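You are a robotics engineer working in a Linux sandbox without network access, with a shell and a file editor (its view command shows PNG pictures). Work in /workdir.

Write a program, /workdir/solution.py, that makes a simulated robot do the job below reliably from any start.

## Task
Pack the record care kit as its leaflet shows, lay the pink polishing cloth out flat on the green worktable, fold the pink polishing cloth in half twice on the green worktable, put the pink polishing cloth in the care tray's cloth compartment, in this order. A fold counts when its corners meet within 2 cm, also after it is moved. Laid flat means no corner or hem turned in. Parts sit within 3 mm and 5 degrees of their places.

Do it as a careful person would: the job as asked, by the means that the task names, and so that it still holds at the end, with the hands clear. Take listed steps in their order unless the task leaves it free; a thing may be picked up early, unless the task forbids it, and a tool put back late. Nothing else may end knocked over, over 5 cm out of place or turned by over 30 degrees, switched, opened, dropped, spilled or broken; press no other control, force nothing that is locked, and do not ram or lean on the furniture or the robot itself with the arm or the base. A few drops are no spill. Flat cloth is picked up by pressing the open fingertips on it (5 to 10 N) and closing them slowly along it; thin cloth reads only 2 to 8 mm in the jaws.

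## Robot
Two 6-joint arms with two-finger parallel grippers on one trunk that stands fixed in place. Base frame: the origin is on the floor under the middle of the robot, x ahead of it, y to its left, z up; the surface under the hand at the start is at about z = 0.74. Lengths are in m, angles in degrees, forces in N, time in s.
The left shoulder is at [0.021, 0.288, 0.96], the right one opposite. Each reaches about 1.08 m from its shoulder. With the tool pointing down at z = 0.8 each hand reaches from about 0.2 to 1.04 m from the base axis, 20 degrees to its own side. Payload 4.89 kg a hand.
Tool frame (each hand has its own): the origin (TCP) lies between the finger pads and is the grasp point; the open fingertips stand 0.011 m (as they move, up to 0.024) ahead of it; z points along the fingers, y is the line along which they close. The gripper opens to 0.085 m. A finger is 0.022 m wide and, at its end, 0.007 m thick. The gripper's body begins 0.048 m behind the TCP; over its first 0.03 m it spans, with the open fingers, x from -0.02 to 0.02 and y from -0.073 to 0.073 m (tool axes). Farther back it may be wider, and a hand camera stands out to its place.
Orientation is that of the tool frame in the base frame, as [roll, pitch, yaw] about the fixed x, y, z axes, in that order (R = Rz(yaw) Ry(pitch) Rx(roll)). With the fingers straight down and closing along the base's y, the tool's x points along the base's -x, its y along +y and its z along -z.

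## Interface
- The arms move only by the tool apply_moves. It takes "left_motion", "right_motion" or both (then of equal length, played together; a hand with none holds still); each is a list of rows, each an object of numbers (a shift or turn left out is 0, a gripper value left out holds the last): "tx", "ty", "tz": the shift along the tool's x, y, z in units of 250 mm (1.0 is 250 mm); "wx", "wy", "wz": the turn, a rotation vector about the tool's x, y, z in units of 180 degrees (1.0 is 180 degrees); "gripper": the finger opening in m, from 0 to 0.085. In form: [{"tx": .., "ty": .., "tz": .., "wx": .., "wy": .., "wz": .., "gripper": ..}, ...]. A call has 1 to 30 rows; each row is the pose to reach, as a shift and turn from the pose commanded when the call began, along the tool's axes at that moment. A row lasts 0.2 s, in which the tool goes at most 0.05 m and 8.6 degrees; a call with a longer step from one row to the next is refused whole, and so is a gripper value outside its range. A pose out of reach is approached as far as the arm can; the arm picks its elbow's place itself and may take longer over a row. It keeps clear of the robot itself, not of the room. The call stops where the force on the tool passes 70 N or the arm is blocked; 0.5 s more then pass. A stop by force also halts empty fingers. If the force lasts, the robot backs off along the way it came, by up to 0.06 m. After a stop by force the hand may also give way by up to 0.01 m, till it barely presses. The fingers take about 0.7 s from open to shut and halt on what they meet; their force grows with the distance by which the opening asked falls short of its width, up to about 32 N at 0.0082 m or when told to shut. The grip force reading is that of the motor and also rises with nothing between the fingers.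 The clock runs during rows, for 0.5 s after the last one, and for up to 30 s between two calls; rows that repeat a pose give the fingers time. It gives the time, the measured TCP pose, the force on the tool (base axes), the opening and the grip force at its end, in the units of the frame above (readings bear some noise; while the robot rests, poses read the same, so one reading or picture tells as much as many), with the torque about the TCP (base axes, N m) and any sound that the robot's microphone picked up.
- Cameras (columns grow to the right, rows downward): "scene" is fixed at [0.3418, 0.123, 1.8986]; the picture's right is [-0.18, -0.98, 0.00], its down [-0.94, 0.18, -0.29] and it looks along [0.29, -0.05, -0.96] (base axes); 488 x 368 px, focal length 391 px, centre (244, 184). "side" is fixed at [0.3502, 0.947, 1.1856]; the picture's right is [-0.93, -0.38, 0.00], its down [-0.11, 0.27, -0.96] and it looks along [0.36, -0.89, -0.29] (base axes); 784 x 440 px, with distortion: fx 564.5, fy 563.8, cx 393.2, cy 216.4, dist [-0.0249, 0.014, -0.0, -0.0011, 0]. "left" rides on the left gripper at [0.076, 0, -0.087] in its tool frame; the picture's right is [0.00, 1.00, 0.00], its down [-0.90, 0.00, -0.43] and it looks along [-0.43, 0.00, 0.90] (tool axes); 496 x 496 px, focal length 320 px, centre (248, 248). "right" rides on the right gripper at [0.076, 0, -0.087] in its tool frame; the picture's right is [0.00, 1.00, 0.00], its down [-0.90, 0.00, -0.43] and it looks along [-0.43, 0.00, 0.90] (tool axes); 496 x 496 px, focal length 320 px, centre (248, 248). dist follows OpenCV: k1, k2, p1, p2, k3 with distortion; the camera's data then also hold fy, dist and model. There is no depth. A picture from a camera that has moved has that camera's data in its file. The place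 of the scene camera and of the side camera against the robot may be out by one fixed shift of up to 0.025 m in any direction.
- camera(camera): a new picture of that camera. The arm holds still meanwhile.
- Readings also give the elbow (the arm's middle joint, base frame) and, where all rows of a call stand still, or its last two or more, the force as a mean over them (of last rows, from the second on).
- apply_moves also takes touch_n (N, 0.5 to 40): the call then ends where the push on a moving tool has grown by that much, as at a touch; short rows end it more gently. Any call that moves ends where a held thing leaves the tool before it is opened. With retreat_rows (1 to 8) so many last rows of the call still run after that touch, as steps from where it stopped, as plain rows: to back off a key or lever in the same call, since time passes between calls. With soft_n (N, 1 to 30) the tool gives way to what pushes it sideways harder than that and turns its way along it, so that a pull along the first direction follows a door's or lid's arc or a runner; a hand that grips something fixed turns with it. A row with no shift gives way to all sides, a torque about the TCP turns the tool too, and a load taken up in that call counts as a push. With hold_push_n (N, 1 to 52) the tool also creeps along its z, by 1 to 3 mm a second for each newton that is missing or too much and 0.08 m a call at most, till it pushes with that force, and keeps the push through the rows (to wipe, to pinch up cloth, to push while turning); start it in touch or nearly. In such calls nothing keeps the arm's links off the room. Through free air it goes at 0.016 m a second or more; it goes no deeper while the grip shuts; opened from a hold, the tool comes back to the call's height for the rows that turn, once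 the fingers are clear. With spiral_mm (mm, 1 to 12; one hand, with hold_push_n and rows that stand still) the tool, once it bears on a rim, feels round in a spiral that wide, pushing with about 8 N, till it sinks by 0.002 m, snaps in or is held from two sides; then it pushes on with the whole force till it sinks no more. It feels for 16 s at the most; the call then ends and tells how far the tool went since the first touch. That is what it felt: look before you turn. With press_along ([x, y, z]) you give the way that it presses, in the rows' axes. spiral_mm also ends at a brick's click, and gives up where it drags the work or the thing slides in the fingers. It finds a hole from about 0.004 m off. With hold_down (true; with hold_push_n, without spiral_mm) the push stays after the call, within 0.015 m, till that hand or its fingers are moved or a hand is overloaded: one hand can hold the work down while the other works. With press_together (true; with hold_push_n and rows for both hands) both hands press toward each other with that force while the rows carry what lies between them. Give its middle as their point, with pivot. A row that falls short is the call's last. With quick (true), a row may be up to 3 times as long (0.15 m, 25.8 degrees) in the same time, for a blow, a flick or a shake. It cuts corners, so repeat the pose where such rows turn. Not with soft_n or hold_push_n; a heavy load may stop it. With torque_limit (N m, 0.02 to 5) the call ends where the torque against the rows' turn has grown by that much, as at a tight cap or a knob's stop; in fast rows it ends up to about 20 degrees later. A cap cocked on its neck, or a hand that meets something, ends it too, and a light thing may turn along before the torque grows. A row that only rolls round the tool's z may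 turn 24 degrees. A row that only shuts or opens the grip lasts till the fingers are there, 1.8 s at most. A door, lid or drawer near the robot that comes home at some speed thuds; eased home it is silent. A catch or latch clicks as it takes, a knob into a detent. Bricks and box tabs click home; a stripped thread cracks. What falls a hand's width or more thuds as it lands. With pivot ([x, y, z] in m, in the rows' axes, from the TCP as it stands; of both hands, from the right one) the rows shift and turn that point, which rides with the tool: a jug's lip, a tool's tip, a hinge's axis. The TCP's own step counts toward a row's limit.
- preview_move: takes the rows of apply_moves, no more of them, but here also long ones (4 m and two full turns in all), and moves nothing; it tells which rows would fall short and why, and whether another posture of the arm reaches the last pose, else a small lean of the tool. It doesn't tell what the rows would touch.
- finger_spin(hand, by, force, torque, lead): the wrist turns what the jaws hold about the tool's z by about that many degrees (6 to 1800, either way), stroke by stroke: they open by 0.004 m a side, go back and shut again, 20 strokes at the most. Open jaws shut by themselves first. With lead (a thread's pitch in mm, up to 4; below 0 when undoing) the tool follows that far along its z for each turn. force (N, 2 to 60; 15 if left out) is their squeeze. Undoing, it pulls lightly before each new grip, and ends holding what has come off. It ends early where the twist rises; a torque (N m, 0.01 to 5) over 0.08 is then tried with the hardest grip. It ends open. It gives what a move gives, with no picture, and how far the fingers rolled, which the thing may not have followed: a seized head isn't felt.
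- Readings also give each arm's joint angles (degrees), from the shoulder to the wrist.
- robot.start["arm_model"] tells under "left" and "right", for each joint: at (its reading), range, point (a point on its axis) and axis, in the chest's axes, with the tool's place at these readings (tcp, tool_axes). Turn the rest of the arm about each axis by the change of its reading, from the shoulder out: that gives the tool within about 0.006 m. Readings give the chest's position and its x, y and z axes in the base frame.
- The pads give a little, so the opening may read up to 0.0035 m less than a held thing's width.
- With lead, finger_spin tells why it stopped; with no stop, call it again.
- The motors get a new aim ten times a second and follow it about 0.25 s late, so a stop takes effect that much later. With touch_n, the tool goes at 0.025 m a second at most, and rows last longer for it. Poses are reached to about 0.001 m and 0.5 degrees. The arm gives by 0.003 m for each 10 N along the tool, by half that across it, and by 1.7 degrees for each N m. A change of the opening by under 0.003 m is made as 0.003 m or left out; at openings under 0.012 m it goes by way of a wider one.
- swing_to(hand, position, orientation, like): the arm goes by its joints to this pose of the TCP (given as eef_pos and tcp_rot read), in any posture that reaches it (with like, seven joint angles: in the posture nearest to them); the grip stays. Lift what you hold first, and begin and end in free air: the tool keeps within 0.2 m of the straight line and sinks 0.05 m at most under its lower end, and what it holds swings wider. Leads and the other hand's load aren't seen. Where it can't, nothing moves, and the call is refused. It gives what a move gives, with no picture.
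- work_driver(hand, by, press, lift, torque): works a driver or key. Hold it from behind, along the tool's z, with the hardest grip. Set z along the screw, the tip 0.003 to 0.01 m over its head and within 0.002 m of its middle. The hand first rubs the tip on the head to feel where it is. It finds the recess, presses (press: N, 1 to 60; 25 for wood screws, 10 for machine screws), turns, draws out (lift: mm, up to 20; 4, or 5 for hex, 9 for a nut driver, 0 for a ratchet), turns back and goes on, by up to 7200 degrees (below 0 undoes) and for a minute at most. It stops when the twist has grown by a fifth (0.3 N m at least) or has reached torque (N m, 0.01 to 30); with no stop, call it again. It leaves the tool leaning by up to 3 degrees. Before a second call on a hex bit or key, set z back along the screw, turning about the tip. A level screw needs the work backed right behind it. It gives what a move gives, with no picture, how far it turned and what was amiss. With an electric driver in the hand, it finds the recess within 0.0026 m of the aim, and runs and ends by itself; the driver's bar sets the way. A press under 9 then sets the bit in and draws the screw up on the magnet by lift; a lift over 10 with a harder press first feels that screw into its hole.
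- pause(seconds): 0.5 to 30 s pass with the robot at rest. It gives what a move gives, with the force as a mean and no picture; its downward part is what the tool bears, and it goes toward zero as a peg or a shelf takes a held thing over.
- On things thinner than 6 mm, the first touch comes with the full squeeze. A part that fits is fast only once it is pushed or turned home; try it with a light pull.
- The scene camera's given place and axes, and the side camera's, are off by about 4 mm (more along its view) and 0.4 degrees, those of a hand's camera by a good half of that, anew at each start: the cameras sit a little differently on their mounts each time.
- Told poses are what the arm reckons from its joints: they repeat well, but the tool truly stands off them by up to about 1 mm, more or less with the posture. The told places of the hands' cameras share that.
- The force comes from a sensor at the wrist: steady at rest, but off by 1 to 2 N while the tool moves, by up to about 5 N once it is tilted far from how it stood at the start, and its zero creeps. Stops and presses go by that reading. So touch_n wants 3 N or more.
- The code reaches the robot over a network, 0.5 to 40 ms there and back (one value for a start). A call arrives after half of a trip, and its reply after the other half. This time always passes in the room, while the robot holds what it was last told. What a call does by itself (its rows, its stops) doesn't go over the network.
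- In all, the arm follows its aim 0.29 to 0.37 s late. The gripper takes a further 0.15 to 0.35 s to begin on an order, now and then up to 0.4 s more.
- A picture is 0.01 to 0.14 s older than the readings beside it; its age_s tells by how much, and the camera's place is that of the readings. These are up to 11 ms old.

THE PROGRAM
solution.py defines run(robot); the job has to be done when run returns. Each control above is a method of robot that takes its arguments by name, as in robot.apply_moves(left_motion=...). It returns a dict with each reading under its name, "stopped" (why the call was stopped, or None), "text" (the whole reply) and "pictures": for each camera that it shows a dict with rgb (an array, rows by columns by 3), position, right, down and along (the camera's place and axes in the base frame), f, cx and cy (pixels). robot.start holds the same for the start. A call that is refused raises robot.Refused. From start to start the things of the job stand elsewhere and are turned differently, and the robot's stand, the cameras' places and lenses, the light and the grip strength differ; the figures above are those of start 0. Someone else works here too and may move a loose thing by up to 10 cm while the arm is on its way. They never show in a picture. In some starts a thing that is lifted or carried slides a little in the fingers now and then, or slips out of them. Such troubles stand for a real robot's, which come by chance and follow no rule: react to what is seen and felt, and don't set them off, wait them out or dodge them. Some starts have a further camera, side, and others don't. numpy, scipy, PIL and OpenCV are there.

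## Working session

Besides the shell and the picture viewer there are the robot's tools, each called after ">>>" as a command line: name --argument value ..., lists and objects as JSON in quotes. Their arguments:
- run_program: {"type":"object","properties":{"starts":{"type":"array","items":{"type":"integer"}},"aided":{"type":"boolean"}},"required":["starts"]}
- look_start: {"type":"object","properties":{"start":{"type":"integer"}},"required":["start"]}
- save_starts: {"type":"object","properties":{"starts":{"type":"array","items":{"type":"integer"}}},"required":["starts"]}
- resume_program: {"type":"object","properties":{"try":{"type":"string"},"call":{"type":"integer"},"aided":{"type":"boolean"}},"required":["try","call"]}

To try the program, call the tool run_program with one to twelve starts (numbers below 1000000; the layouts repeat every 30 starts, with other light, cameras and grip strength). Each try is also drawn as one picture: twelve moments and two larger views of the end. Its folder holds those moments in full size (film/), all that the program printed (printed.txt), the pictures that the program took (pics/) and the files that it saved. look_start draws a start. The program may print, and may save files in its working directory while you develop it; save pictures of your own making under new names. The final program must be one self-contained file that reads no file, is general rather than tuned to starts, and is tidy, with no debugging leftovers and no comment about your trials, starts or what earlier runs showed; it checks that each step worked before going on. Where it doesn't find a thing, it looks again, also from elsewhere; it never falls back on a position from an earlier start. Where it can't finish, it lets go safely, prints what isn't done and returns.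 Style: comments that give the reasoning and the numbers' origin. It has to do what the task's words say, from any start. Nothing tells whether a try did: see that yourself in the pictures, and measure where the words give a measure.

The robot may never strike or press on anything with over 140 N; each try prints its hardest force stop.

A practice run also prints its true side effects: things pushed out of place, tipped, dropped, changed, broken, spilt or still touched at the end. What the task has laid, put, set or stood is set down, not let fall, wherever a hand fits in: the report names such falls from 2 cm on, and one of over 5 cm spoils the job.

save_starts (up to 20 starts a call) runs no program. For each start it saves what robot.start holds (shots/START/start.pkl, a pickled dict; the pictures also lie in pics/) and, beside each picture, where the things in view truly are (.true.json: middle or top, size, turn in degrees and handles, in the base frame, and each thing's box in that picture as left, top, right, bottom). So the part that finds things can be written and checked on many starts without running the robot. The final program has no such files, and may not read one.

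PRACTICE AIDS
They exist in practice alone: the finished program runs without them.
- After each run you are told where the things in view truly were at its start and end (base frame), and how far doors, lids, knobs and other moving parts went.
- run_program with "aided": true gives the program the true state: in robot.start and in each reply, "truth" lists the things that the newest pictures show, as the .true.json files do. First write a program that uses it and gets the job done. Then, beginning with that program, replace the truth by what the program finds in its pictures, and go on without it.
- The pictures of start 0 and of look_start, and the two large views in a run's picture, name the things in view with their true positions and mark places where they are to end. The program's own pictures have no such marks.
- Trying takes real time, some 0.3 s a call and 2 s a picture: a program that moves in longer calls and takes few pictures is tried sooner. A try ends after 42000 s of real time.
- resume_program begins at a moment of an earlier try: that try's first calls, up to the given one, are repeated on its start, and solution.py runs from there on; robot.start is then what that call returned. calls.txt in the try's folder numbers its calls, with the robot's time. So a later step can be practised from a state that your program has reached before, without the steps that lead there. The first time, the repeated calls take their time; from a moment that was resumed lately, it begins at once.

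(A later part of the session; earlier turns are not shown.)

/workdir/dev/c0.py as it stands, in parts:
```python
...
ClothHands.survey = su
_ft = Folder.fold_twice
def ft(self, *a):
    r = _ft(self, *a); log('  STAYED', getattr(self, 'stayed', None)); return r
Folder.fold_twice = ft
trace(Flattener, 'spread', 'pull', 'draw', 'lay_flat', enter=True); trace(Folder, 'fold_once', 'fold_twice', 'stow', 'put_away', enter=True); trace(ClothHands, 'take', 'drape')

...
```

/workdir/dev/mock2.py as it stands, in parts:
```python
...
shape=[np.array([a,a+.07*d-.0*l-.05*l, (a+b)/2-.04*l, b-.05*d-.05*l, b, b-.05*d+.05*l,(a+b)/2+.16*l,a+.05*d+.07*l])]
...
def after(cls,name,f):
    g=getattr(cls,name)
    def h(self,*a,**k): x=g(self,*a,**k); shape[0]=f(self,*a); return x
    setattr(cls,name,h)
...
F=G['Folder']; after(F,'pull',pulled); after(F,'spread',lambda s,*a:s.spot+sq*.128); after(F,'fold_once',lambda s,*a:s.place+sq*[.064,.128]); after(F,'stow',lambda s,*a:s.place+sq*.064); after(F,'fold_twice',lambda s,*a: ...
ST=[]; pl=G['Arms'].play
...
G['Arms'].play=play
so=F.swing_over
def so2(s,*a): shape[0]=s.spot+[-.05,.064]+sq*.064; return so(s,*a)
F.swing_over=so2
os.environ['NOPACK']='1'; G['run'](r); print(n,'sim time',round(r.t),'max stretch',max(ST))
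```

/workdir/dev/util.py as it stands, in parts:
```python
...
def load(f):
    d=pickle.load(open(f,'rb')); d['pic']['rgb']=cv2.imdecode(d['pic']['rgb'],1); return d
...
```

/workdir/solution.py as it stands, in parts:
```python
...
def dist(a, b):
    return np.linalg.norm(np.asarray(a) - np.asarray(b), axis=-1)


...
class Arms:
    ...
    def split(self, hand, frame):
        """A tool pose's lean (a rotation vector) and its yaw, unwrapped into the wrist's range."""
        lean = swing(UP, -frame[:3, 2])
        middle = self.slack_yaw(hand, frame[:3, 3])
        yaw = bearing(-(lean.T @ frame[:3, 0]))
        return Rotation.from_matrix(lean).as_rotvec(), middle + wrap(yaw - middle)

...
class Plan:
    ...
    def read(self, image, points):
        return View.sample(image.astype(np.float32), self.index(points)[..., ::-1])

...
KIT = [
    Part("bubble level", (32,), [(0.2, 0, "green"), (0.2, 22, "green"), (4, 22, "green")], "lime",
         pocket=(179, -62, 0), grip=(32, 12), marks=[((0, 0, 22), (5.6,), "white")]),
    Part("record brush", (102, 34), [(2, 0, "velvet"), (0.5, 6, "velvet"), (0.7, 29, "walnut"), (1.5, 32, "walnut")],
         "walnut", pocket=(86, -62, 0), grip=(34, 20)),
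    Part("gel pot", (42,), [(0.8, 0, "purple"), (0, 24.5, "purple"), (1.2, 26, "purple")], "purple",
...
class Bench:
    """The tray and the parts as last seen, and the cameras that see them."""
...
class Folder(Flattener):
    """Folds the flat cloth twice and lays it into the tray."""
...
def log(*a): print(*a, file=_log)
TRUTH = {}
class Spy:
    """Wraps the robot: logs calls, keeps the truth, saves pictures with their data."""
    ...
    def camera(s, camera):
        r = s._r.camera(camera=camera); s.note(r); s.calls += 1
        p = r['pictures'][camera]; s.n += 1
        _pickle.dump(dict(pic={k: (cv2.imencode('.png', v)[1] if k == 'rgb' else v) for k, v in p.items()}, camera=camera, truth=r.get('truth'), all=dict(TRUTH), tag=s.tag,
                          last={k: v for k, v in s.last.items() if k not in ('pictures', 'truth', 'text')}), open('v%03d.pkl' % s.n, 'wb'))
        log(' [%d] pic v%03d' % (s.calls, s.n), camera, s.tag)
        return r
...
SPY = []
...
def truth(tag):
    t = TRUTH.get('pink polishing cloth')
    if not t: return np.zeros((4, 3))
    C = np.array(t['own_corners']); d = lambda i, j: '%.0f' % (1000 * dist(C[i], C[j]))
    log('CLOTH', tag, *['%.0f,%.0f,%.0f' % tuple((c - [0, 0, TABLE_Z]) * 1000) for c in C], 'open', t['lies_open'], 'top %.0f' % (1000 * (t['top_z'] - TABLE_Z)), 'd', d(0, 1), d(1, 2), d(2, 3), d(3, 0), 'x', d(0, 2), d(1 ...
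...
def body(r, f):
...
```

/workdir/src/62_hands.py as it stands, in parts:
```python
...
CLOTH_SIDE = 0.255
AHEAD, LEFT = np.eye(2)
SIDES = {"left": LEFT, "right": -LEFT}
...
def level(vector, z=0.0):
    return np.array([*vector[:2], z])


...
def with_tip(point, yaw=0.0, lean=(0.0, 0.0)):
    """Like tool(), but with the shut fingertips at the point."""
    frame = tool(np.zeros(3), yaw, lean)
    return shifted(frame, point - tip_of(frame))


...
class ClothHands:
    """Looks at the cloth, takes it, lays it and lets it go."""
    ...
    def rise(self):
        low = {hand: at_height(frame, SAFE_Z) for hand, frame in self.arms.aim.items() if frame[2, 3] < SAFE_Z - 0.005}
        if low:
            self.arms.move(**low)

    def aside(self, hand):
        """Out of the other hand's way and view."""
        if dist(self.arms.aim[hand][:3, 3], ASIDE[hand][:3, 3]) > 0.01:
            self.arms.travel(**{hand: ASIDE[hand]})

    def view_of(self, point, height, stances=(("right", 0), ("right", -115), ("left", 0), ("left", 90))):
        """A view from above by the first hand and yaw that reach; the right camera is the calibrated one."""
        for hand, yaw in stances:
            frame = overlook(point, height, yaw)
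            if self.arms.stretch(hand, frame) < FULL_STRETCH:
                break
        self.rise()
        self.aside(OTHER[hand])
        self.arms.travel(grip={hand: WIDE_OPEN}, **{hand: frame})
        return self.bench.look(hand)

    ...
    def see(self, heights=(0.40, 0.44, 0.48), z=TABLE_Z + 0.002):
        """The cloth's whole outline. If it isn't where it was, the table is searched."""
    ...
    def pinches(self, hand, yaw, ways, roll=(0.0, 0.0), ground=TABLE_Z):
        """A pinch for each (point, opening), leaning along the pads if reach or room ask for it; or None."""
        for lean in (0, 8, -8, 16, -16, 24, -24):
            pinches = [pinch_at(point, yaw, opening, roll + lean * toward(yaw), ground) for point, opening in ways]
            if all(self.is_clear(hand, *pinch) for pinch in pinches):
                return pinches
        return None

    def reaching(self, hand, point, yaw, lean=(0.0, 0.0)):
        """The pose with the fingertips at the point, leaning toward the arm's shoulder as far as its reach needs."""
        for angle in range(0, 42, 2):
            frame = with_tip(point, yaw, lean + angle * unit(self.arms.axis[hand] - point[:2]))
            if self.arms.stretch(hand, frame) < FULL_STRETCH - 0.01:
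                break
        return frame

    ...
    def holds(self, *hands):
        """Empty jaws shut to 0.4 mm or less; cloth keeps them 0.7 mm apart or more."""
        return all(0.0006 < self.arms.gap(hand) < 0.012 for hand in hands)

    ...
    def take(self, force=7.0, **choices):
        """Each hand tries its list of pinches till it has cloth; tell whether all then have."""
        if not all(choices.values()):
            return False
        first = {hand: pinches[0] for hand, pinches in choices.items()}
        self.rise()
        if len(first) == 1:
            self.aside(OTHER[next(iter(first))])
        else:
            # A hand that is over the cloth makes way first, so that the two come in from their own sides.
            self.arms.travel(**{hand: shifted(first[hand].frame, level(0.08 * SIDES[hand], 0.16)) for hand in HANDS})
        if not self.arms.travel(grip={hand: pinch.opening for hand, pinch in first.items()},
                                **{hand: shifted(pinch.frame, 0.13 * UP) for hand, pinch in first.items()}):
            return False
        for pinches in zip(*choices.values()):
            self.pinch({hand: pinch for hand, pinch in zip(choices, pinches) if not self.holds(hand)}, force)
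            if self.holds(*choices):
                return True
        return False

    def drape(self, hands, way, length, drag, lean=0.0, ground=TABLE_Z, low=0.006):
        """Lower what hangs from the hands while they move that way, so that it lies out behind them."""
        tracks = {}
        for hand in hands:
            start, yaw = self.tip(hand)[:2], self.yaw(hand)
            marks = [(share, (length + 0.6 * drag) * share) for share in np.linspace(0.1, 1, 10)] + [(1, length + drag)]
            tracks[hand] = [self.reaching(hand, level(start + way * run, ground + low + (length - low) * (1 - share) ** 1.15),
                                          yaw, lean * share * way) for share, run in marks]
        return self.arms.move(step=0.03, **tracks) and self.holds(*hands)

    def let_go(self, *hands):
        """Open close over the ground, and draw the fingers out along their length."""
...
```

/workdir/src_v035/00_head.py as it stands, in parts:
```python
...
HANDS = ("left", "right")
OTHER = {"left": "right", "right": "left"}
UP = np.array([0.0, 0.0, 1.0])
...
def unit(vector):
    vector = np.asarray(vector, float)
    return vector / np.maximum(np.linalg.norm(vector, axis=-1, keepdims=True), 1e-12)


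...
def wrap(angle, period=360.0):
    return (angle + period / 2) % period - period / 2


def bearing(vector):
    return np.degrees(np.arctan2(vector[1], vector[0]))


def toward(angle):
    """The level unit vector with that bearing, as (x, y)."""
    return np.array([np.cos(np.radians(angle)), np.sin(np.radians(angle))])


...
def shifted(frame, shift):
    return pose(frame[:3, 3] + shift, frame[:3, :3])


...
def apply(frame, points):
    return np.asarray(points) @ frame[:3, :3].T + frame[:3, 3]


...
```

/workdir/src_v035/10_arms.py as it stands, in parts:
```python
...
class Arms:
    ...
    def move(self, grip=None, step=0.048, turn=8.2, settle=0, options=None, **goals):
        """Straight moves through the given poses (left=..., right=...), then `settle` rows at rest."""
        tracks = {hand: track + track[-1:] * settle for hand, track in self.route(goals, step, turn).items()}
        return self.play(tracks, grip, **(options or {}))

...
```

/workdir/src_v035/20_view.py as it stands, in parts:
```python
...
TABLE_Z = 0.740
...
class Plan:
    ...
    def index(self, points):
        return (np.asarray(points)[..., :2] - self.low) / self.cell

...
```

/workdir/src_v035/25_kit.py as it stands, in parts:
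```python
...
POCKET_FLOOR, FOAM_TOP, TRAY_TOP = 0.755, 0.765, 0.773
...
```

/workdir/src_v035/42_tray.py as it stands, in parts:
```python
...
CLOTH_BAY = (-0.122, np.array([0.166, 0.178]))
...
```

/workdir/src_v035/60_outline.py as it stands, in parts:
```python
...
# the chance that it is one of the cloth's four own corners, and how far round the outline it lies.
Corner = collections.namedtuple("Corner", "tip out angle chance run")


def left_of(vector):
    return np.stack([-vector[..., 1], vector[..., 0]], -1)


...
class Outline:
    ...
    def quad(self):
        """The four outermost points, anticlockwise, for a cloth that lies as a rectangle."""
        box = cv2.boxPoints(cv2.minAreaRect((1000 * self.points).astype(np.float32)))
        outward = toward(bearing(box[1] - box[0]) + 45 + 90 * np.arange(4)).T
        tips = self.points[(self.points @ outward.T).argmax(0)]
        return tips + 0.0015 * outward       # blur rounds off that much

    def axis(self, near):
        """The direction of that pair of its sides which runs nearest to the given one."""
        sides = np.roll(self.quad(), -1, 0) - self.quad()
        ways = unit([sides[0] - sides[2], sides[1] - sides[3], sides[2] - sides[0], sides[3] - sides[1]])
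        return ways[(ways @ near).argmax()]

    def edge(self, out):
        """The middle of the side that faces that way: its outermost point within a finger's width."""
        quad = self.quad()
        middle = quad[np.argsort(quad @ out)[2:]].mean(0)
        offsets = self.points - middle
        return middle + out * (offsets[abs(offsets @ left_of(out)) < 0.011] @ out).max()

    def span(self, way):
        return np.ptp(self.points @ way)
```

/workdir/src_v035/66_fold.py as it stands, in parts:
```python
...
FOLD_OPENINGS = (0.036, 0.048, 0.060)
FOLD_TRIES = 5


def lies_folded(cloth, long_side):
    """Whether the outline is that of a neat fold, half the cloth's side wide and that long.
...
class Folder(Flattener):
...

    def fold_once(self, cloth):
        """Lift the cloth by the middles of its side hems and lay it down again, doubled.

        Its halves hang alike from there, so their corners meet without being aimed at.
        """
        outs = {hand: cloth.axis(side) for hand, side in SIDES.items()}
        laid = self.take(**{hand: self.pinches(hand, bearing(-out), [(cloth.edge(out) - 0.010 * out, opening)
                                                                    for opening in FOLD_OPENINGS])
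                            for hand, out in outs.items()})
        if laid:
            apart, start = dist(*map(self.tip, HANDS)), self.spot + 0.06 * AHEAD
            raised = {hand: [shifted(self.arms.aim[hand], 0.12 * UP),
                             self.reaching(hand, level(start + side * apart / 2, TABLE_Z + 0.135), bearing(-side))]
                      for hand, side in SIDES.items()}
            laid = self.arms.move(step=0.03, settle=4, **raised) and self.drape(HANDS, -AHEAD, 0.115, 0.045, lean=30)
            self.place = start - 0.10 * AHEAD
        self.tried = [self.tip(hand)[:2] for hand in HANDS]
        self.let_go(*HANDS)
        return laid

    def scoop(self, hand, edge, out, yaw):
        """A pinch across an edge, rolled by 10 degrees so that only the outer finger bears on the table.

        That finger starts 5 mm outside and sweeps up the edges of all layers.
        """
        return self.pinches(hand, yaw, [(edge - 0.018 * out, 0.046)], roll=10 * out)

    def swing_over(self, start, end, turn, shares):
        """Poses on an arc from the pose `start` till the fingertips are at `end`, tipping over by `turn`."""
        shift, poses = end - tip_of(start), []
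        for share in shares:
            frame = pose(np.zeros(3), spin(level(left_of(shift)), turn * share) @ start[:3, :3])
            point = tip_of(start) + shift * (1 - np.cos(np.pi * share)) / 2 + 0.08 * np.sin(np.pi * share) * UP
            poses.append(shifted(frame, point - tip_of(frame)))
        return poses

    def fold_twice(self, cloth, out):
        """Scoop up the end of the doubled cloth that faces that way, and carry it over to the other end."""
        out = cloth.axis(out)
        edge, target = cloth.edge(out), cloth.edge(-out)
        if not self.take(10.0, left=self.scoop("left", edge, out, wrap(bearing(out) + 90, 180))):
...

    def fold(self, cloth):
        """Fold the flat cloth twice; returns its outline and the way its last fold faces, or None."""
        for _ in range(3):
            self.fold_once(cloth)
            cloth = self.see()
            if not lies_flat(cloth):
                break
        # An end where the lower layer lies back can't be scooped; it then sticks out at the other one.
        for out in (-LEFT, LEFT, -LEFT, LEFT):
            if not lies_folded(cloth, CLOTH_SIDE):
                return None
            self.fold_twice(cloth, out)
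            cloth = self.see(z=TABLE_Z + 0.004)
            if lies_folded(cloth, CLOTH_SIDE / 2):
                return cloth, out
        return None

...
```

```bash
cd /workdir; grep -E "^ \[" runs/035_start21/log.txt | sed -n '330,420p' | cut -c1-75 | head -5; grep -E "^ \[" runs/037_start2/log.txt | awk '{print $1,$2,$3,$4,$5,$6,$7,$8,$9,$10}' | sed -n '60,135p' | cut -c1-70
```

```text
 [342] pic v078 side spread:{left,right},{left,right
 [343] apply 22  real 73/3474 t 546.8  ('l', [0.7011, 0.3642, 0.7683], [-17
 [344] pic v079 scene spread:{left,right},{left,right
 [345] apply 1  real 17/3492 t 548.1  ('l', [0.7021, 0.3643, 0.7683], [-179
 [346] apply 3  real 10/3502 t 549.4  ('l', [0.7024, 0.3643, 0.8181], [-179
[62] apply 2 real 4/365 t 79.9 ('l', [0.5136, 0.1362,
[63] apply 8 {'quick': True} real 7/372 t 82.2 ('l',
[64] apply 8 {'quick': True} real 8/381 t 84.4 ('r',
[65] pic v020 right lay_flat:     
[66] apply 2 {'quick': True} real 4/386 t 85.4 ('r',
[67] pic v021 right lay_flat:     
[68] apply 9 {'quick': True} real 8/395 t 87.9 ('l',
[69] apply 3 {'quick': True} real 6/401 t 89.1 ('l',
[70] apply 5 real 6/407 t 90.7 ('l', [0.7322, 0.145,
[71] apply 4 real 7/414 t 92.1 ('l', [0.7322, 0.1449,
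[72] apply 8 {'hold_push_n': 7.0} real 30/444 t 95.4 stopped
[73] apply 8 {'hold_push_n': 7.0} real 118/562 t 104.2 ('l',
[74] apply 2 real 15/577 t 105.2 ('l', [0.7325, 0.1443,
[75] apply 3 real 20/597 t 106.4 ('l', [0.7326, 0.1448,
[76] apply 13 real 40/637 t 109.6 ('l', [0.4568, 0.3547,
[77] apply 16 {'touch_n': 3} real 9/645 t 110.9 stopped
[78] apply 2 real 7/653 t 112.0 ('l', [0.457, 0.3594,
[79] pic v022 side spread:{left,right},{left,right     
[80] apply 22 real 36/691 t 117.0 ('l', [0.7379, 0.3602,
[81] pic v023 scene spread:{left,right},{left,right     
[82] apply 1 real 12/704 t 118.5 ('l', [0.738, 0.3603,
[83] apply 3 real 6/710 t 119.7 ('l', [0.7373, 0.3606,
[84] apply 2 real 2/713 t 120.7 ('l', [0.7377, 0.3604,
[85] apply 7 {'quick': True} real 4/717 t 122.7 ('l',
[86] apply 14 {'quick': True} real 7/724 t 126.1 ('r',
[87] pic v024 right lay_flat:     
[88] apply 10 {'quick': True} real 5/731 t 128.8 ('l',
[89] apply 3 {'quick': True} real 4/735 t 130.6 ('l',
[90] apply 1 real 4/739 t 131.5 ('l', [0.5739, 0.281,
[91] apply 3 {'hold_push_n': 12.0, 'hold_down': True} real 7/746 t
[92] apply 15 {'hold_push_n': 5.0} real 40/786 t 136.3 ('r',
[93] apply 2 real 11/796 t 137.3 ('l', [0.5859, 0.2724,
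[94] pic v025 scene      
[95] apply 3 {'quick': True} real 12/809 t 138.6 ('l',
[96] apply 2 real 4/814 t 139.6 ('l', [0.5665, 0.2858,
[97] pic v026 scene      
[98] apply 6 {'quick': True} real 5/820 t 141.4 ('l',
[99] apply 3 {'quick': True} real 6/826 t 142.6 ('l',
[100] apply 1 real 4/830 t 143.4 ('l', [0.6678, 0.2859,
[101] apply 3 {'hold_push_n': 12.0, 'hold_down': True} real 9/840 t
[102] apply 15 {'hold_push_n': 5.0} real 44/884 t 148.3 ('l',
[103] apply 2 real 11/895 t 149.3 ('l', [0.7551, 0.3888,
[104] pic v027 scene      
[105] apply 3 {'quick': True} real 3/899 t 150.5 ('l',
[106] apply 1 real 3/902 t 151.3 ('l', [0.6697, 0.289,
[107] apply 3 {'hold_push_n': 12.0, 'hold_down': True} real 10/912 t
[108] apply 15 {'hold_push_n': 5.0} real 42/954 t 156.2 ('r',
[109] apply 2 real 9/963 t 157.3 ('l', [0.6686, 0.2873,
[110] pic v028 scene      
[111] apply 2 real 4/968 t 158.3 ('l', [0.669, 0.2877,
[112] apply 7 {'quick': True} real 6/974 t 160.3 ('l',
[113] apply 6 {'quick': True} real 4/979 t 162.2 ('r',
[114] pic v029 right      
[115] apply 2 {'quick': True} real 3/983 t 163.2 ('r',
[116] pic v030 right      
[117] pic v031 scene      
```

```bash
cd /workdir; cat src/32_parts.py; grep -n "CLOTH_BAY *=\|FOAM_BAY *=\|FOAM_BAY, CLOTH_BAY *=" src/*.py; python - <<'E'
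import json
for n in range(30):
    d=json.load(open(f'/workdir/shots/{n}/pics/000_scene.true.json')); T={t['name']:t for t in d}
    t=T.get('record care tray'); b=T.get("care tray's cloth compartment"); w=T['green worktable']
    print(n,w['top'][:2],t and (t['centre'][:2],t['yaw']),b and b['top'][:2])
E
```

```text
# In the order of the leaflet (its steps 2, 3 and 4). Shapes and pockets are measured in close-ups.
KIT = [
    Part("bubble level", (32,), [(0.2, 0, "green"), (0.2, 22, "green"), (4, 22, "green")], "lime",
         pocket=(179, -62, 0), grip=(32, 12), marks=[((0, 0, 22), (5.6,), "white")]),
    Part("record brush", (102, 34), [(2, 0, "velvet"), (0.5, 6, "velvet"), (0.7, 29, "walnut"), (1.5, 32, "walnut")],
         "walnut", pocket=(86, -62, 0), grip=(34, 20)),
    Part("gel pot", (42,), [(0.8, 0, "purple"), (0, 24.5, "purple"), (1.2, 26, "purple")], "purple",
         pocket=(-6, -60, 0), grip=(42, 19)),
    Part("stylus scale", (66, 36), [(0.4, 0, "black"), (0, 21, "black")], "black",
         pocket=(159, 0, 0), grip=(36, 12),
         marks=[((19, 0, 22), (20,), "white"), ((-12, 0, 22), (32, 22), "display")]),
    Part("record weight", (56,), [(0.4, 0, "silver"), (0, 14, "silver"), (2, 16, "silver"), (12, 17, "silver"),
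                                  (12, 35, "silver"), (15, 38, "silver")], "silver",
         pocket=(64, -2, 0), grip=(32, 20)),
    Part("stylus box", (40, 26), [(0.2, 0, "red"), (0.2, 25.5, "red")], "red",
         pocket=(-8, -2, 90), grip=(26, 13),
         marks=[((0, -3.8, 25.5), (39, 2), "label"), ((0, 5.3, 25.5), (28, 10), "label")]),
    Part("stylus brush", (18,), [(0, 0, "yellow"), (0, 39, "yellow"), (3, 40.5, "yellow"), (3, 49, "black")], "black",
         pocket=(174, 58, 0), grip=(18, 20)),
    Part("orange bottle", (24,), [(0.3, 0, "orange"), (0, 11, "orange"), (0, 33, "label"), (0, 37.5, "orange"),
                                  (5, 44, "orange"), (5, 54.5, "white")], "white",
         pocket=(116, 58, 0), grip=(24, 18)),
    Part("blue bottle", (36,), [(0.3, 0, "blue"), (0, 19, "blue"), (0, 56.5, "label"), (0, 64.5, "blue"),
                                (7.5, 75.5, "blue"), (7.5, 94.5, "white")], "white",
         pocket=(54, 58, 0), grip=(36, 42)),
    Part("spindle adapter", (38,), [(0.2, 0, "brass"), (0, 22.5, "brass"), (12, 32, "brass")], "brass",
         pocket=(-6, 58, 0), grip=(38, 12)),
]


src/42_tray.py:6:FOAM_BAY = (0.084, np.array([0.238, 0.178]))
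src/42_tray.py:7:CLOTH_BAY = (-0.122, np.array([0.166, 0.178]))Traceback (most recent call last):
  File "<stdin>", line 3, in <module>
TypeError: string indices must be integers, not 'str'
```

```bash
cd /workdir; python - <<'E'
import json
for n in range(30):
    d=json.load(open(f'/workdir/shots/{n}/pics/000_scene.true.json')); d=d.get('things',d) if isinstance(d,dict) else d
    T={t['name']:t for t in d}
    t=T.get('record care tray'); b=T.get("care tray's cloth compartment"); w=T['green worktable']
    print(n,w['top'][:2],t and t['yaw'],b and b['top'][:2], end=' | ')
E
cat dev/util.py | head -40; cat dev/zs.py dev/sh.py
```

```text
0 [0.72, -0.18] -90.0 [0.677, -0.079] | 1 [0.72, -0.18] -90.0 [0.677, -0.079] | 2 [0.77, -0.13] -90.0 [0.727, -0.029] | 3 [0.72, -0.13] -90.0 [0.677, -0.029] | 4 [0.62, -0.08] -90.0 [0.577, 0.021] | 5 [0.62, -0.13] -90.0 [0.577, -0.029] | 6 [0.57, -0.18] -90.0 [0.527, -0.079] | 7 [0.72, -0.08] -90.0 [0.677, 0.021] | 8 [0.62, -0.18] -90.0 [0.577, -0.079] | 9 [0.62, -0.23] -90.0 [0.577, -0.129] | 10 [0.67, -0.23] -90.0 [0.627, -0.129] | 11 [0.62, -0.23] -90.0 [0.577, -0.129] | 12 [0.57, -0.13] 95.0 [0.544, -0.33] | 13 [0.67, -0.23] -90.0 [0.627, -0.129] | 14 [0.62, -0.18] -90.0 [0.577, -0.079] | 15 [0.67, -0.23] -89.0 [0.626, -0.118] | 16 [0.77, -0.18] -90.0 [0.727, -0.079] | 17 [0.57, -0.23] -90.0 [0.527, -0.129] | 18 [0.62, -0.18] -90.0 [0.577, -0.079] | 19 [0.67, -0.08] -91.0 [0.628, 0.027] | 20 [0.77, -0.18] -91.0 [0.726, -0.088] | 21 [0.72, -0.13] -90.0 [0.677, -0.029] | 22 [0.67, -0.18] -90.0 [0.627, -0.079] | 23 [0.62, -0.28] -90.0 [0.577, -0.179] | 24 [0.67, -0.23] -90.0 [0.627, -0.129] | 25 [0.67, -0.18] -90.0 [0.627, -0.079] | 26 [0.62, -0.23] -90.0 [0.577, -0.129] | 27 [0.67, -0.18] -90.0 [0.627, -0.079] | 28 [0.67, -0.13] 88.0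 [0.617, -0.442] | 29 [0.62, -0.28] -90.0 [0.577, -0.179] | import pickle,glob,sys,numpy as np,cv2
def load(f):
    d=pickle.load(open(f,'rb')); d['pic']['rgb']=cv2.imdecode(d['pic']['rgb'],1); return d
def views(run): return [load(f) for f in sorted(glob.glob(f'/workdir/runs/{run}/v*.pkl'))]
def sheet(ims,cols,path='/tmp/m.png',scale=1.0,labels=None):
    h=max(i.shape[0] for i in ims); w=max(i.shape[1] for i in ims); rows=-(-len(ims)//cols)
    out=np.zeros((rows*h,cols*w,3),'u1')
    for k,i in enumerate(ims):
        i=np.ascontiguousarray(i if i.ndim==3 else np.dstack([i]*3)).astype('u1').copy()
        if labels: cv2.putText(i,str(labels[k]),(3,13),0,.45,(255,255,0),1)
        out[k//cols*h:k//cols*h+i.shape[0],k%cols*w:k%cols*w+i.shape[1]]=i
    if scale!=1: out=cv2.resize(out,None,fx=scale,fy=scale,interpolation=cv2.INTER_AREA if scale<1 else cv2.INTER_CUBIC)
    cv2.imwrite(path,out[...,::-1])
"""zs.py cols scale RUN:n,n-m : pictures cropped about the cloth"""
import sys; from util import *; from scipy import ndimage
def crop(run,n,h=150):
    d=load(f'/workdir/runs/{run}/v{n:03d}.pkl'); im=d['pic']['rgb']; H,W=im.shape[:2]
    r,g,b=np.moveaxis(im.astype(float)+10,-1,0); m=ndimage.binary_opening((r>1.35*g)&(b>g)&(r>1.15*b),iterations=2); lb,k=ndimage.label(m)
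    y,x=map(int,ndimage.center_of_mass(lb==np.bincount(lb.ravel())[1:].argmax()+1)) if k else (H//2,W//2)
    if d['camera'] in('left','right'): return (255*(im/255.)**0.7).astype('u1')[::1,::1][40:400,68:428].copy() if h>=180 else cv2.resize((255*(im[40:400,68:428]/255.)**0.7).astype('u1'),(2*h,2*h),interpolation=cv2.INTER_AREA)
    y=np.clip(y,h,H-h); x=np.clip(x,h,W-h); return (255*(im[y-h:y+h,x-h:x+h]/255.)**0.7).astype('u1')
if __name__=='__main__':
    ims=[];lab=[]; h=int(sys.argv[3])
    for a in sys.argv[4:]:
        r,ns=a.split(':')
        for n in ns.split(','):
            for k in range(int(n.split('-')[0]),int(n.split('-')[-1])+1): ims.append(crop(r,k,h)); lab.append(f'{r[9:]} v{k}')
    sheet(ims,int(sys.argv[1]),scale=float(sys.argv[2]),labels=lab)
import sys; from util import *
# sh.py cols scale run:n,n,n ...
cols=int(sys.argv[1]); sc=float(sys.argv[2]); ims=[];lab=[]
for a in sys.argv[3:]:
    r,ns=a.split(':')
    for n in ns.split(','):
        if '-' in n: rng=range(int(n.split('-')[0]),int(n.split('-')[1])+1)
        else: rng=[int(n)]
        for k in rng:
            d=load(f'/workdir/runs/{r}/v{k:03d}.pkl'); ims.append(d['pic']['rgb']); lab.append(f"{r[4:]} v{k} {d['tag']}")
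sheet(ims,cols,scale=sc,labels=lab)
```

```bash
cd /workdir; cp -r src src_v037; cat > dev/r0.py <<'E'

def restore(robot, run):
    """State of an earlier try after its survey, for resumed experiments."""
    import base64
    r = Spy(robot); SPY.append(r); bench = Bench(r)
    state = _pickle.loads(base64.b64decode(STATE[run]))
    bench.mount, bench.tray = state['mount'], state['tray']; bench.packed = list(KIT)
    f = Folder(bench); f.bare = np.unpackbits(state['bare'])[:np.prod(f.plan.shape)].reshape(f.plan.shape) > 0
    f.far_x, f.spot = state['far_x'], state['spot']; f.place = f.spot
    return r, f
def resumed(body):
    def run(robot):
        try:
            r = Spy(robot); y = TRUTH.get('green worktable', {}).get('top')
            r.camera('scene'); y = TRUTH['green worktable']['top']
            key = min(STATE, key=lambda k: dist(KEYS[k], y[:2]))
            body(*restore(robot, key)); log('DONE')
        except GiveUp as e: log('GIVEUP', e)
        except Exception:
            import traceback; log('CRASH', traceback.format_exc())
        SPY[0].camera('scene'); truth('end')
    return run
def shot(tag, cams=('side',)):
    for c in cams: SPY[0].camera(c)
    truth(tag)
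E
cat > dev/mkstate.py <<'E'
"""mkstate.py RUN... -> dev/state.py"""
import sys,re,runpy,pickle,base64; from util import *
G=runpy.run_path('/workdir/solution.py'); G=G['run'].__globals__
S={};K={}
for run in sys.argv[1:]:
    L=open(f'/workdir/runs/{run}/log.txt').read().split('\n'); i=next(i for i,l in enumerate(L) if l.startswith('SPOT'))
    pics=[int(m[1]) for l in L[:i] for m in [re.search(r'pic v(\d+) left',l)] if m][-3:]
    mount,tray=pickle.load(open(f'/workdir/runs/{run}/mount.pkl','rb'))[:2]
    ds=[load(f'/workdir/runs/{run}/v{n:03d}.pkl') for n in pics]
    t=ds[-1]['all']['record care tray']; tray=G['pose']([*t['centre'][:2],0],G['spin'](G['UP'],t['yaw']))
    class B: arms=None; places=lambda s:{}
    f=G['ClothHands'](B()); it=iter(ds); f.view_of=lambda *a:G['View'](next(it)['pic'],mount['left'],.085); G['_su'](f)
    S[run]=base64.b64encode(pickle.dumps(dict(mount=mount,tray=tray,bare=np.packbits(f.bare),far_x=f.far_x,spot=f.spot))).decode(); K[run]=ds[-1]['all']['green worktable']['top'][:2]; print(run,f.spot,f.far_x,K[run])
open('/workdir/dev/state.py','w').write(f'STATE = {S!r}\nKEYS = {K!r}\n')
E
cd dev; python mkstate.py 035_start8 035_start21; ls -la state.py; cd ..; rm -f dev/log.txt
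```

```text
035_start8 [0.58 0.2 ] 0.875 [0.62, -0.18]
035_start21 [0.58 0.25] 0.9749999999999999 [0.72, -0.13]
-rw-r--r-- 1 agent agent 17017 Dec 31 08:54 state.py
```

```bash
cd /workdir; python - <<'E'
import re
s=open('src/66_fold.py').read()
a=s.index('    def fold_once'); b=s.index('    def fold(self')
new='''    def fold_once(self, cloth):
        """Lift the cloth by the middles of its side hems and lay it down again, doubled.

        Its halves hang alike from there, so their corners meet without being aimed at. It is turned
        in the air till the doubled strip points at the robot, and both hands can get at its near end.
        """
        outs = {hand: cloth.axis(side) for hand, side in SIDES.items()}
        heading, way = bearing(outs["left"]), toward(STRIP_HEADING - 90)
        laid = self.take(**{hand: self.pinches(hand, heading, [(cloth.edge(out) - 0.010 * out, opening)
                                                              for opening in FOLD_OPENINGS])
                            for hand, out in outs.items()})
        if laid:
            apart, start = dist(*map(self.tip, HANDS)), self.spot - 0.10 * way
            raised = {hand: [shifted(self.arms.aim[hand], 0.12 * UP)]
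                      + [self.reaching(hand, level(start + side[1] * apart / 2 * toward(yaw), TABLE_Z + 0.135), yaw)
                         for yaw in np.linspace(heading, STRIP_HEADING, 6)]
                      for hand, side in SIDES.items()}
            laid = self.arms.move(step=0.03, settle=4, **raised) and self.drape(HANDS, way, 0.115, 0.045, lean=30)
            self.place = self.spot
        self.tried = [self.tip(hand)[:2] for hand in HANDS]
        self.let_go(*HANDS)
        return laid

    def take_end(self, cloth, out):
        """Pinch both corners of the end that faces that way, astride, so that all layers come along.

        The corners are too close for two upright hands, so the first leans away before the second comes.
        """
        for hand, corner in cloth.end(out).items():
            if not self.take(**{hand: self.pinches(hand, bearing(-corner.out), [(corner.tip - depth * corner.out, opening)
                                                                                for depth, opening in END_PINCHES])}):
                return False
            self.arms.move(**{hand: with_tip(level(self.tip(hand), TABLE_Z + 0.015), self.yaw(hand),
                                             (END_LEAN if hand == "right" else 2 * END_LEAN) * corner.side)})
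        return True

    def fold_twice(self, cloth):
        """Carry the near end of the doubled cloth over to its far end."""
        out = cloth.axis(-AHEAD)
        near, far = cloth.end(out), cloth.end(-out)
        carried = self.take_end(cloth, out)
        if carried:
            tracks = {}
            for hand in HANDS:
                start, yaw = self.tip(hand), self.yaw(hand)
                end = level(far[hand].tip - END_PINCHES[0][0] * far[hand].out, TABLE_Z + 0.012)
                turn = wrap(bearing(far[hand].out) - bearing(near[hand].out))
                tracks[hand] = [self.reaching(hand, start + (end - start) * (1 - np.cos(np.pi * share)) / 2
                                              + 0.09 * np.sin(np.pi * share) * UP, yaw + turn * share,
                                              END_LEAN * near[hand].side) for share in np.arange(1, 13) / 12]
            carried = self.arms.move(step=0.03, settle=1, **tracks) and self.holds(*HANDS)
            self.place = cloth.middle - 0.064 * out
        self.let_go(*HANDS)
        return carried

    def stow(self, cloth):
        """Lift the folded cloth by the two ends of its last fold, and lay it into its compartment."""
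        out, tray = cloth.axis(-AHEAD), self.bench.tray
        bay = apply(tray, [CLOTH_BAY[0], 0, 0])[:2]
        way = tray[:2, 1] * np.sign(tray[:2, 1] @ -AHEAD)
        turn = wrap(bearing(way) - bearing(out))
        laid = self.take_end(cloth, out)
        if laid:
            apart, start, tracks = dist(*map(self.tip, HANDS)), bay - way * 0.07, {}
            for hand, side in SIDES.items():
                tip, yaw, beside = self.tip(hand)[:2], self.yaw(hand), -side[1] * left_of(way)
                # The fold rises on an arc about the open edges, so that these don't slide on one another.
                tracks[hand] = [self.reaching(hand, level(tip - back * out, TABLE_Z + z), yaw, -END_LEAN * side[1] * left_of(out))
                                for back, z in ((0.01, 0.04), (0.04, 0.085), (0.09, 0.12), (0.10, 0.19))]
                tracks[hand] += [self.reaching(hand, level(start + beside * apart / 2, z), yaw + turn, END_LEAN * beside)
                                 for z in (TABLE_Z + 0.19, POCKET_FLOOR + 0.14)]
            laid = (self.arms.move(step=0.03, settle=4, **tracks)
                    and self.drape(HANDS, way, 0.115, 0.012, ground=POCKET_FLOOR, low=0.010, splay=END_LEAN))
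            self.place = bay
        self.let_go(*HANDS)
        return laid

'''
s=s[:a]+new+s[b:]
s=s.replace('FOLD_TRIES = 5','FOLD_TRIES = 5\nSTRIP_HEADING = 15\nEND_PINCHES = ((0.013, 0.060), (0.018, 0.066))\nEND_LEAN = 14')
open('src/66_fold.py','w').write(s)

s=open('src/60_outline.py').read()
s=s.replace('''    def span(self, way):''','''    def end(self, out):
        """The two corners of the side that faces that way, for the left and the right hand."""
        tips, corners = self.quad()[np.argsort(self.quad() @ out)[2:]], {}
        for hand in HANDS:
            side = left_of(out) * np.sign(left_of(out) @ SIDES[hand])
            corners[hand] = EndCorner(tips[(tips @ side).argmax()], unit(out + side), side)
        return corners

    def span(self, way):''')
s=s.replace('''Corner = collections.namedtuple("Corner", "tip out angle chance run")''','''Corner = collections.namedtuple("Corner", "tip out angle chance run")
EndCorner = collections.namedtuple("EndCorner", "tip out side")''')
open('src/60_outline.py','w').write(s)

s=open('src/62_hands.py').read()
s=s.replace("ground=TABLE_Z, low=0.006):","ground=TABLE_Z, low=0.006, splay=0.0):")
s=s.replace("yaw, lean * share * way) for share, run in marks]","yaw, lean * share * way + splay * beside) for share, run in marks]")
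s=s.replace("            start, yaw = self.tip(hand)[:2], self.yaw(hand)\n            marks","            start, yaw, beside = self.tip(hand)[:2], self.yaw(hand), unit(self.tip(hand) - self.tip(OTHER[hand]))[:2]\n            marks")
s=s.replace('''        self.rise()
        if len(first) == 1:
            self.aside(OTHER[next(iter(first))])
        else:''','''        if len(first) == 1:
            hand = next(iter(first))
            if not self.holds(OTHER[hand]):
                self.rise()
                self.aside(OTHER[hand])
        else:
            self.rise()''')
open('src/62_hands.py','w').write(s)
s=open('dev/c0.py').read()
s=s.replace("_ft = Folder.fold_twice\ndef ft(self, *a):\n    r = _ft(self, *a); log('  STAYED', getattr(self, 'stayed', None)); return r\nFolder.fold_twice = ft\n","")
open('dev/c0.py','w').write(s)
E
cat > dev/f1.py <<'E'
_te = Folder.take_end
def te(self, *a):
    r = _te(self, *a); shot('taken'); return r
Folder.take_end = te
_lg2 = ClothHands.let_go
def lg2(self, *hands, **kw):
    shot('before', ('side', 'left', 'right')); _lg2(self, *hands, **kw); shot('after')
ClothHands.let_go = lg2
def body(r, f):
    cloth = f.see(); f.fold_once(cloth); cloth = f.see(); log('FOLDED', lies_folded(cloth, CLOTH_SIDE))
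    f.fold_twice(cloth); cloth = f.see((0.3, 0.4), z=TABLE_Z + 0.004); log('FOLDED', lies_folded(cloth, CLOTH_SIDE / 2))
    f.stow(cloth); cloth = f.see((0.3, 0.4), POCKET_FLOOR + 0.004)
run = resumed(body)
E
cat > dev/mock3.py <<'E'
"""Dry run of resumed fold code: python dev/mock3.py [start]"""
import re
s=open('/workdir/dev/mock2.py').read()
s=s[:s.index('so=F.swing_over')]
exec(s)
import numpy as np
R=lambda a:G['spin'](G['UP'],a)[:2,:2].T
shape[0]=np.array([.58,.2 if n==8 else .25])+sq*.128
after(F,'fold_once',lambda s,*a:s.place+(sq*[.128,.064])@R(15)); after(F,'fold_twice',lambda s,*a:s.place+sq*.064@R(15))
os.environ['NOPACK']='1'; G['run'](r); print(n,'sim time',round(r.t),'max stretch',max(ST))
E
dev/build.sh dev/c0.py dev/state.py dev/r0.py dev/f1.py; python dev/mock3.py 8; grep -v "pic v\|^CLOTH" /tmp/mock/log.txt | cut -c1-200 | tail -70
```

```text
8 sim time 96 max stretch 0.939
< take  -> True
 [10] apply 22  real 0/0 t 19.1  ('l', [0.6693, 0.3275, 0.899], [-180.0, 0.0, -165.0], [0, 0, 0.0], 0.0016) ('r', [0.4388, 0.2656, 0.899], [180.0, 0.0, -165.0], [0, 0, 0.0], 0.0016) 
  GRIP l:1/140 r:3/208 239 [ 0.2588 -0.9659]
 [12] apply 12  real 0/0 t 22.0  ('l', [0.714, 0.1614, 0.7668], [150.0, 0.0, -165.0], [0, 0, 0.0], 0.0016) ('r', [0.4834, 0.0995, 0.7668], [150.0, 0.0, -165.0], [0, 0, 0.0], 0.0016) 
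< drape (left,right),[ 0.259 -0.966],0.115,0.045 -> True
 [17] apply 1  real 0/0 t 22.7  ('l', [0.714, 0.1614, 0.7668], [150.0, 0.0, -165.0], [0, 0, 0.0], 0.022) ('r', [0.4834, 0.0995, 0.7668], [150.0, 0.0, -165.0], [0, 0, 0.0], 0.022) 
 [18] apply 2  real 0/0 t 23.6  ('l', [0.7205, 0.1373, 0.8101], [150.0, 0.0, -165.0], [0, 0, 0.0], 0.022) ('r', [0.4899, 0.0753, 0.8101], [150.0, 0.0, -165.0], [0, 0, 0.0], 0.022) 
< fold_once  -> True
 [20] apply 2  real 0/0 t 24.5  ('l', [0.7205, 0.1373, 0.89], [150.0, 0.0, -165.0], [0, 0, 0.0], 0.022) ('r', [0.4899, 0.0753, 0.89], [150.0, 0.0, -165.0], [0, 0, 0.0], 0.022) 
 [21] apply 9 {'quick': True} real 0/0 t 26.8  ('l', [0.4196, 0.6198, 1.02], [180.0, 0.0, -180.0], [0, 0, 0.0], 0.022) 
 [22] apply 9 {'quick': True} real 0/0 t 29.1  ('r', [0.5613, 0.16, 1.0391], [180.0, -12.0, 65.0], [0, 0, 0.0], 0.085) 
  OUT sides [130. 258. 128. 259.] span 259 130 area 0.514 True 688,295:0.87- 722,170:0.86- 439,228:0.85- 472,103:0.85-
FOLDED True
> fold_twice 
 [24] apply 8 {'quick': True} real 0/0 t 31.2  ('r', [0.4503, -0.3001, 1.02], [180.0, 0.0, -180.0], [0, 0, 0.0], 0.085) 
 [25] apply 7 {'quick': True} real 0/0 t 33.1  ('l', [0.4507, 0.2214, 0.8887], [180.0, 0.0, 150.1], [0, 0, 0.0], 0.06) 
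 [26] apply 5  real 0/0 t 34.6  ('l', [0.4507, 0.2214, 0.7886], [180.0, 0.0, 150.0], [0, 0, 0.0], 0.06) 
 [27] apply 4  real 0/0 t 35.9  ('l', [0.4507, 0.2215, 0.7606], [180.0, 0.0, 150.0], [0, 0, 0.0], 0.06) 
 [28] apply 8 {'hold_push_n': 7.0} real 0/0 t 38.0  ('l', [0.4507, 0.2215, 0.7606], [180.0, 0.0, 150.0], [0, 0, 0.0], 0.0016) 
 [29] apply 2  real 0/0 t 38.9  ('l', [0.4507, 0.2215, 0.7706], [180.0, 0.0, 150.0], [0, 0, 0.0], 0.0016) 
  PINCH l 451,221 g60 lean0 -> 1.6;
< take  -> True
 [30] apply 4  real 0/0 t 40.2  ('l', [0.4477, 0.2323, 0.7762], [-159.4, 19.4, 153.6], [0, 0, 0.0], 0.0016) 
 [31] apply 7 {'quick': True} real 0/0 t 42.1  ('r', [0.478, 0.115, 0.8887], [-180.0, 0.0, -119.9], [0, 0, 0.0], 0.06) 
 [32] apply 5  real 0/0 t 43.6  ('r', [0.4781, 0.115, 0.7886], [-180.0, 0.0, -120.0], [0, 0, 0.0], 0.06) 
 [33] apply 4  real 0/0 t 44.9  ('r', [0.4781, 0.115, 0.7606], [180.0, 0.0, -120.0], [0, 0, 0.0], 0.06) 
 [34] apply 8 {'hold_push_n': 7.0} real 0/0 t 47.0  ('r', [0.4781, 0.115, 0.7606], [180.0, 0.0, -120.0], [0, 0, 0.0], 0.0016) 
 [35] apply 2  real 0/0 t 47.9  ('r', [0.4781, 0.115, 0.7706], [180.0, 0.0, -120.0], [0, 0, 0.0], 0.0016) 
  PINCH r 478,115 g60 lean0 -> 1.6;
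< take  -> True
 [36] apply 2  real 0/0 t 48.8  ('r', [0.4796, 0.1094, 0.7783], [170.0, 9.8, -120.9], [0, 0, 0.0], 0.0016) 
 [38] apply 19  real 0/0 t 53.1  ('l', [0.6803, 0.2896, 0.7753], [170.0, 9.9, 59.1], [0, 0, 0.0], 0.0016) ('r', [0.7126, 0.1713, 0.7754], [-170.0, 9.9, -29.1], [0, 0, 0.0], 0.0016) 
 [43] apply 1  real 0/0 t 53.8  ('l', [0.6803, 0.2896, 0.7753], [170.0, 9.9, 59.1], [0, 0, 0.0], 0.022) ('r', [0.7126, 0.1713, 0.7754], [-170.0, 9.9, -29.1], [0, 0, 0.0], 0.022) 
 [44] apply 2  real 0/0 t 54.7  ('l', [0.6772, 0.3013, 0.8238], [170.0, 9.9, 59.1], [0, 0, 0.0], 0.022) ('r', [0.7158, 0.1596, 0.8239], [-170.0, 9.9, -29.1], [0, 0, 0.0], 0.022) 
< fold_twice  -> True
 [46] apply 2  real 0/0 t 55.6  ('l', [0.6772, 0.3013, 0.89], [170.0, 9.9, 59.1], [0, 0, 0.0], 0.022) ('r', [0.7157, 0.1596, 0.89], [-170.0, 9.9, -29.1], [0, 0, 0.0], 0.022) 
 [47] apply 8 {'quick': True} real 0/0 t 57.7  ('l', [0.4197, 0.6197, 1.0202], [180.0, 0.0, -180.0], [0, 0, 0.0], 0.022) 
 [48] apply 15 {'quick': True} real 0/0 t 61.2  ('r', [0.6227, 0.1733, 0.939], [180.0, -12.0, 65.0], [0, 0, 0.0], 0.085) 
  OUT sides [129. 130. 129. 129.] span 129 129 area 0.254 True 688,294:0.88- 564,261:0.88- 721,170:0.87- 597,137:0.87-
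FOLDED True
> stow 
 [50] apply 8 {'quick': True} real 0/0 t 63.3  ('r', [0.4497, -0.2999, 1.0199], [-180.0, 0.0, 180.0], [0, 0, 0.0], 0.085) 
 [51] apply 7 {'quick': True} real 0/0 t 65.2  ('l', [0.5751, 0.2551, 0.8885], [180.0, -0.0, 149.9], [0, 0, 0.0], 0.06) 
 [52] apply 5  real 0/0 t 66.7  ('l', [0.5751, 0.2551, 0.7886], [180.0, -0.0, 149.9], [0, 0, 0.0], 0.06) 
 [53] apply 4  real 0/0 t 68.0  ('l', [0.575, 0.2551, 0.7606], [180.0, -0.0, 149.9], [0, 0, 0.0], 0.06) 
 [54] apply 8 {'hold_push_n': 7.0} real 0/0 t 70.1  ('l', [0.575, 0.2551, 0.7606], [180.0, -0.0, 149.9], [0, 0, 0.0], 0.0016) 
 [55] apply 2  real 0/0 t 71.0  ('l', [0.575, 0.2551, 0.7706], [180.0, -0.0, 149.9], [0, 0, 0.0], 0.0016) 
  PINCH l 575,255 g60 lean0 -> 1.6;
< take  -> True
 [56] apply 4  real 0/0 t 72.3  ('l', [0.5721, 0.266, 0.7762], [-159.4, 19.4, 153.4], [0, 0, 0.0], 0.0016) 
 [57] apply 8 {'quick': True} real 0/0 t 74.4  ('r', [0.6037, 0.1479, 0.8887], [-180.0, 0.0, -120.2], [0, 0, 0.0], 0.06) 
 [58] apply 5  real 0/0 t 75.9  ('r', [0.6037, 0.148, 0.7886], [-180.0, 0.0, -120.1], [0, 0, 0.0], 0.06) 
 [59] apply 4  real 0/0 t 77.2  ('r', [0.6037, 0.1479, 0.7606], [-180.0, 0.0, -120.1], [0, 0, 0.0], 0.06) 
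 [60] apply 8 {'hold_push_n': 7.0} real 0/0 t 79.3  ('r', [0.6037, 0.1479, 0.7606], [-180.0, 0.0, -120.1], [0, 0, 0.0], 0.0016) 
 [61] apply 2  real 0/0 t 80.2  ('r', [0.6037, 0.1479, 0.7706], [-180.0, 0.0, -120.1], [0, 0, 0.0], 0.0016) 
  PINCH r 604,148 g60 lean0 -> 1.6;
< take  -> True
 [62] apply 2  real 0/0 t 81.1  ('r', [0.6052, 0.1423, 0.7783], [170.0, 9.9, -121.0], [0, 0, 0.0], 0.0016) 
 [64] apply 27  real 0/0 t 87.0  ('l', [0.647, -0.0168, 0.9181], [-170.0, 9.8, 135.9], [0, 0, 0.0], 0.0016) ('r', [0.6468, -0.1392, 0.9185], [170.0, 9.9, -135.9], [0, 0, 0.0], 0.0016) 
  GRIP l:2/306 r:2/402 111 [-1. -0.]
 [66] apply 12  real 0/0 t 89.9  ('l', [0.5201, -0.0167, 0.7881], [-170.0, 9.8, 135.9], [0, 0, 0.0], 0.0016) ('r', [0.5199, -0.1393, 0.7883], [170.1, 9.8, -135.9], [0, 0, 0.0], 0.0016) 
< drape (left,right),[-1. -0.],0.115,0.012 -> True
 [71] apply 1  real 0/1 t 90.6  ('l', [0.5201, -0.0167, 0.7881], [-170.0, 9.8, 135.9], [0, 0, 0.0], 0.022) ('r', [0.5199, -0.1393, 0.7883], [170.1, 9.8, -135.9], [0, 0, 0.0], 0.022) 
 [72] apply 3  real 0/1 t 91.7  ('l', [0.5201, -0.0046, 0.8366], [-170.0, 9.8, 135.9], [0, 0, 0.0], 0.022) ('r', [0.5199, -0.1514, 0.8368], [170.1, 9.8, -135.9], [0, 0, 0.0], 0.022) 
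< stow  -> True
 [74] apply 2  real 0/1 t 92.6  ('l', [0.52, -0.0046, 0.89], [-170.0, 9.8, 135.9], [0, 0, 0.0], 0.022) ('r', [0.5199, -0.1514, 0.89], [170.1, 9.8, -135.9], [0, 0, 0.0], 0.022) 
 [75] apply 10 {'quick': True} real 0/1 t 95.1  ('l', [0.4202, 0.6201, 1.0198], [-180.0, 0.0, 180.0], [0, 0, 0.0], 0.022) 
 [76] apply 4 {'quick': True} real 0/1 t 96.4  ('r', [0.6242, -0.078, 0.9392], [179.9, -12.0, -179.9], [0, 0, 0.0], 0.085) 
  OUT sides [123. 123. 123. 123.] span 123 123 area 0.229 True 516,-17:0.88- 516,-139:0.88- 638,-16:0.88- 638,-138:0.88-
DONE
```

>>> resume_program --try "035_start8" --call 221 --aided true

```text
start 8: the program ran to its end; ended at 469 s after 85 calls; force stops 0; side effects: none; picture: runs/038_start8/film.png
truly, at the start (base frame, m): record care tray middle [0.577, -0.2, 0.761], turned -90.0 degrees; blue cleaner bottle middle [0.428, 0.098, 0.758], turned -180.0 degrees; orange cleaner bottle middle [0.43, -0.385, 0.776], turned -93.0 degrees; yellow stylus brush middle [0.43, -0.082, 0.774], turned -90.0 degrees; silver record weight middle [0.322, -0.013, 0.766], turned 14.0 degrees; black stylus scale middle [0.359, -0.427, 0.758], turned -156.0 degrees; walnut record brush middle [0.365, -0.24, 0.765], turned -94.0 degrees; green bubble level middle [0.32, -0.086, 0.756], turned -101.0 degrees; brass spindle adapter middle [0.43, -0.31, 0.765], turned -88.0 degrees; red stylus box middle [0.42, -0.128, 0.762], turned -131.0 degrees; purple stylus gel pot middle [0.433, -0.232, 0.762], turned -95.0 degrees; pink polishing cloth middle [0.675, 0.321, 0.756], its own corners [[0.704, 0.432, 0.742], [0.715, 0.345, 0.744], [0.736, 0.227, 0.741], [0.58, 0.34, 0.741]], 33% lying open; green worktable top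 [0.62, -0.18, 0.74], turned -90.0 degrees; care tray's cloth compartment top [0.577, -0.079, 0.755], turned -90.0 degrees; care kit leaflet middle [1.008, 0.258, 0.975], turned -90.0 degrees; box leaflet middle [0.995, -0.63, 0.975], turned -90.0 degrees
truly, at the end (base frame, m): record care tray middle [0.578, -0.199, 0.761], turned -90.0 degrees; blue cleaner bottle middle [0.636, -0.255, 0.802], turned 68.0 degrees; orange cleaner bottle middle [0.636, -0.317, 0.782], turned -104.0 degrees; yellow stylus brush middle [0.635, -0.374, 0.78], turned -135.0 degrees; silver record weight middle [0.576, -0.264, 0.774], turned 15.0 degrees; black stylus scale middle [0.577, -0.359, 0.766], turned -90.0 degrees; walnut record brush middle [0.516, -0.285, 0.772], turned 90.0 degrees; green bubble level middle [0.515, -0.379, 0.766], turned 164.0 degrees; brass spindle adapter middle [0.636, -0.194, 0.771], turned 3.0 degrees; red stylus box middle [0.576, -0.193, 0.768], turned 0.0 degrees; purple stylus gel pot middle [0.518, -0.194, 0.768], turned 5.0 degrees; pink polishing cloth middle [0.686, -0.03, 0.765], its own corners [[0.634, 0.044, 0.748], [0.631, 0.031, 0.747], [0.654, -0.027, 0.756], [0.633, -0.02, 0.781]], 26% lying open; green worktable top [0.62, -0.18, 0.74], turned -90.0 degrees; care tray's cloth compartment top [0.579, -0.078, 0.755], turned -90.0 degrees; beige work board middle [0.505, -0.2, 0.744], turned -90.0 degrees; care kit leaflet middle [1.008, 0.258, 0.975], turned -90.0 degrees
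```

```bash
ls -t /workdir/runs | head -3
```

```text
038_start8
037_start10
037_start8
```

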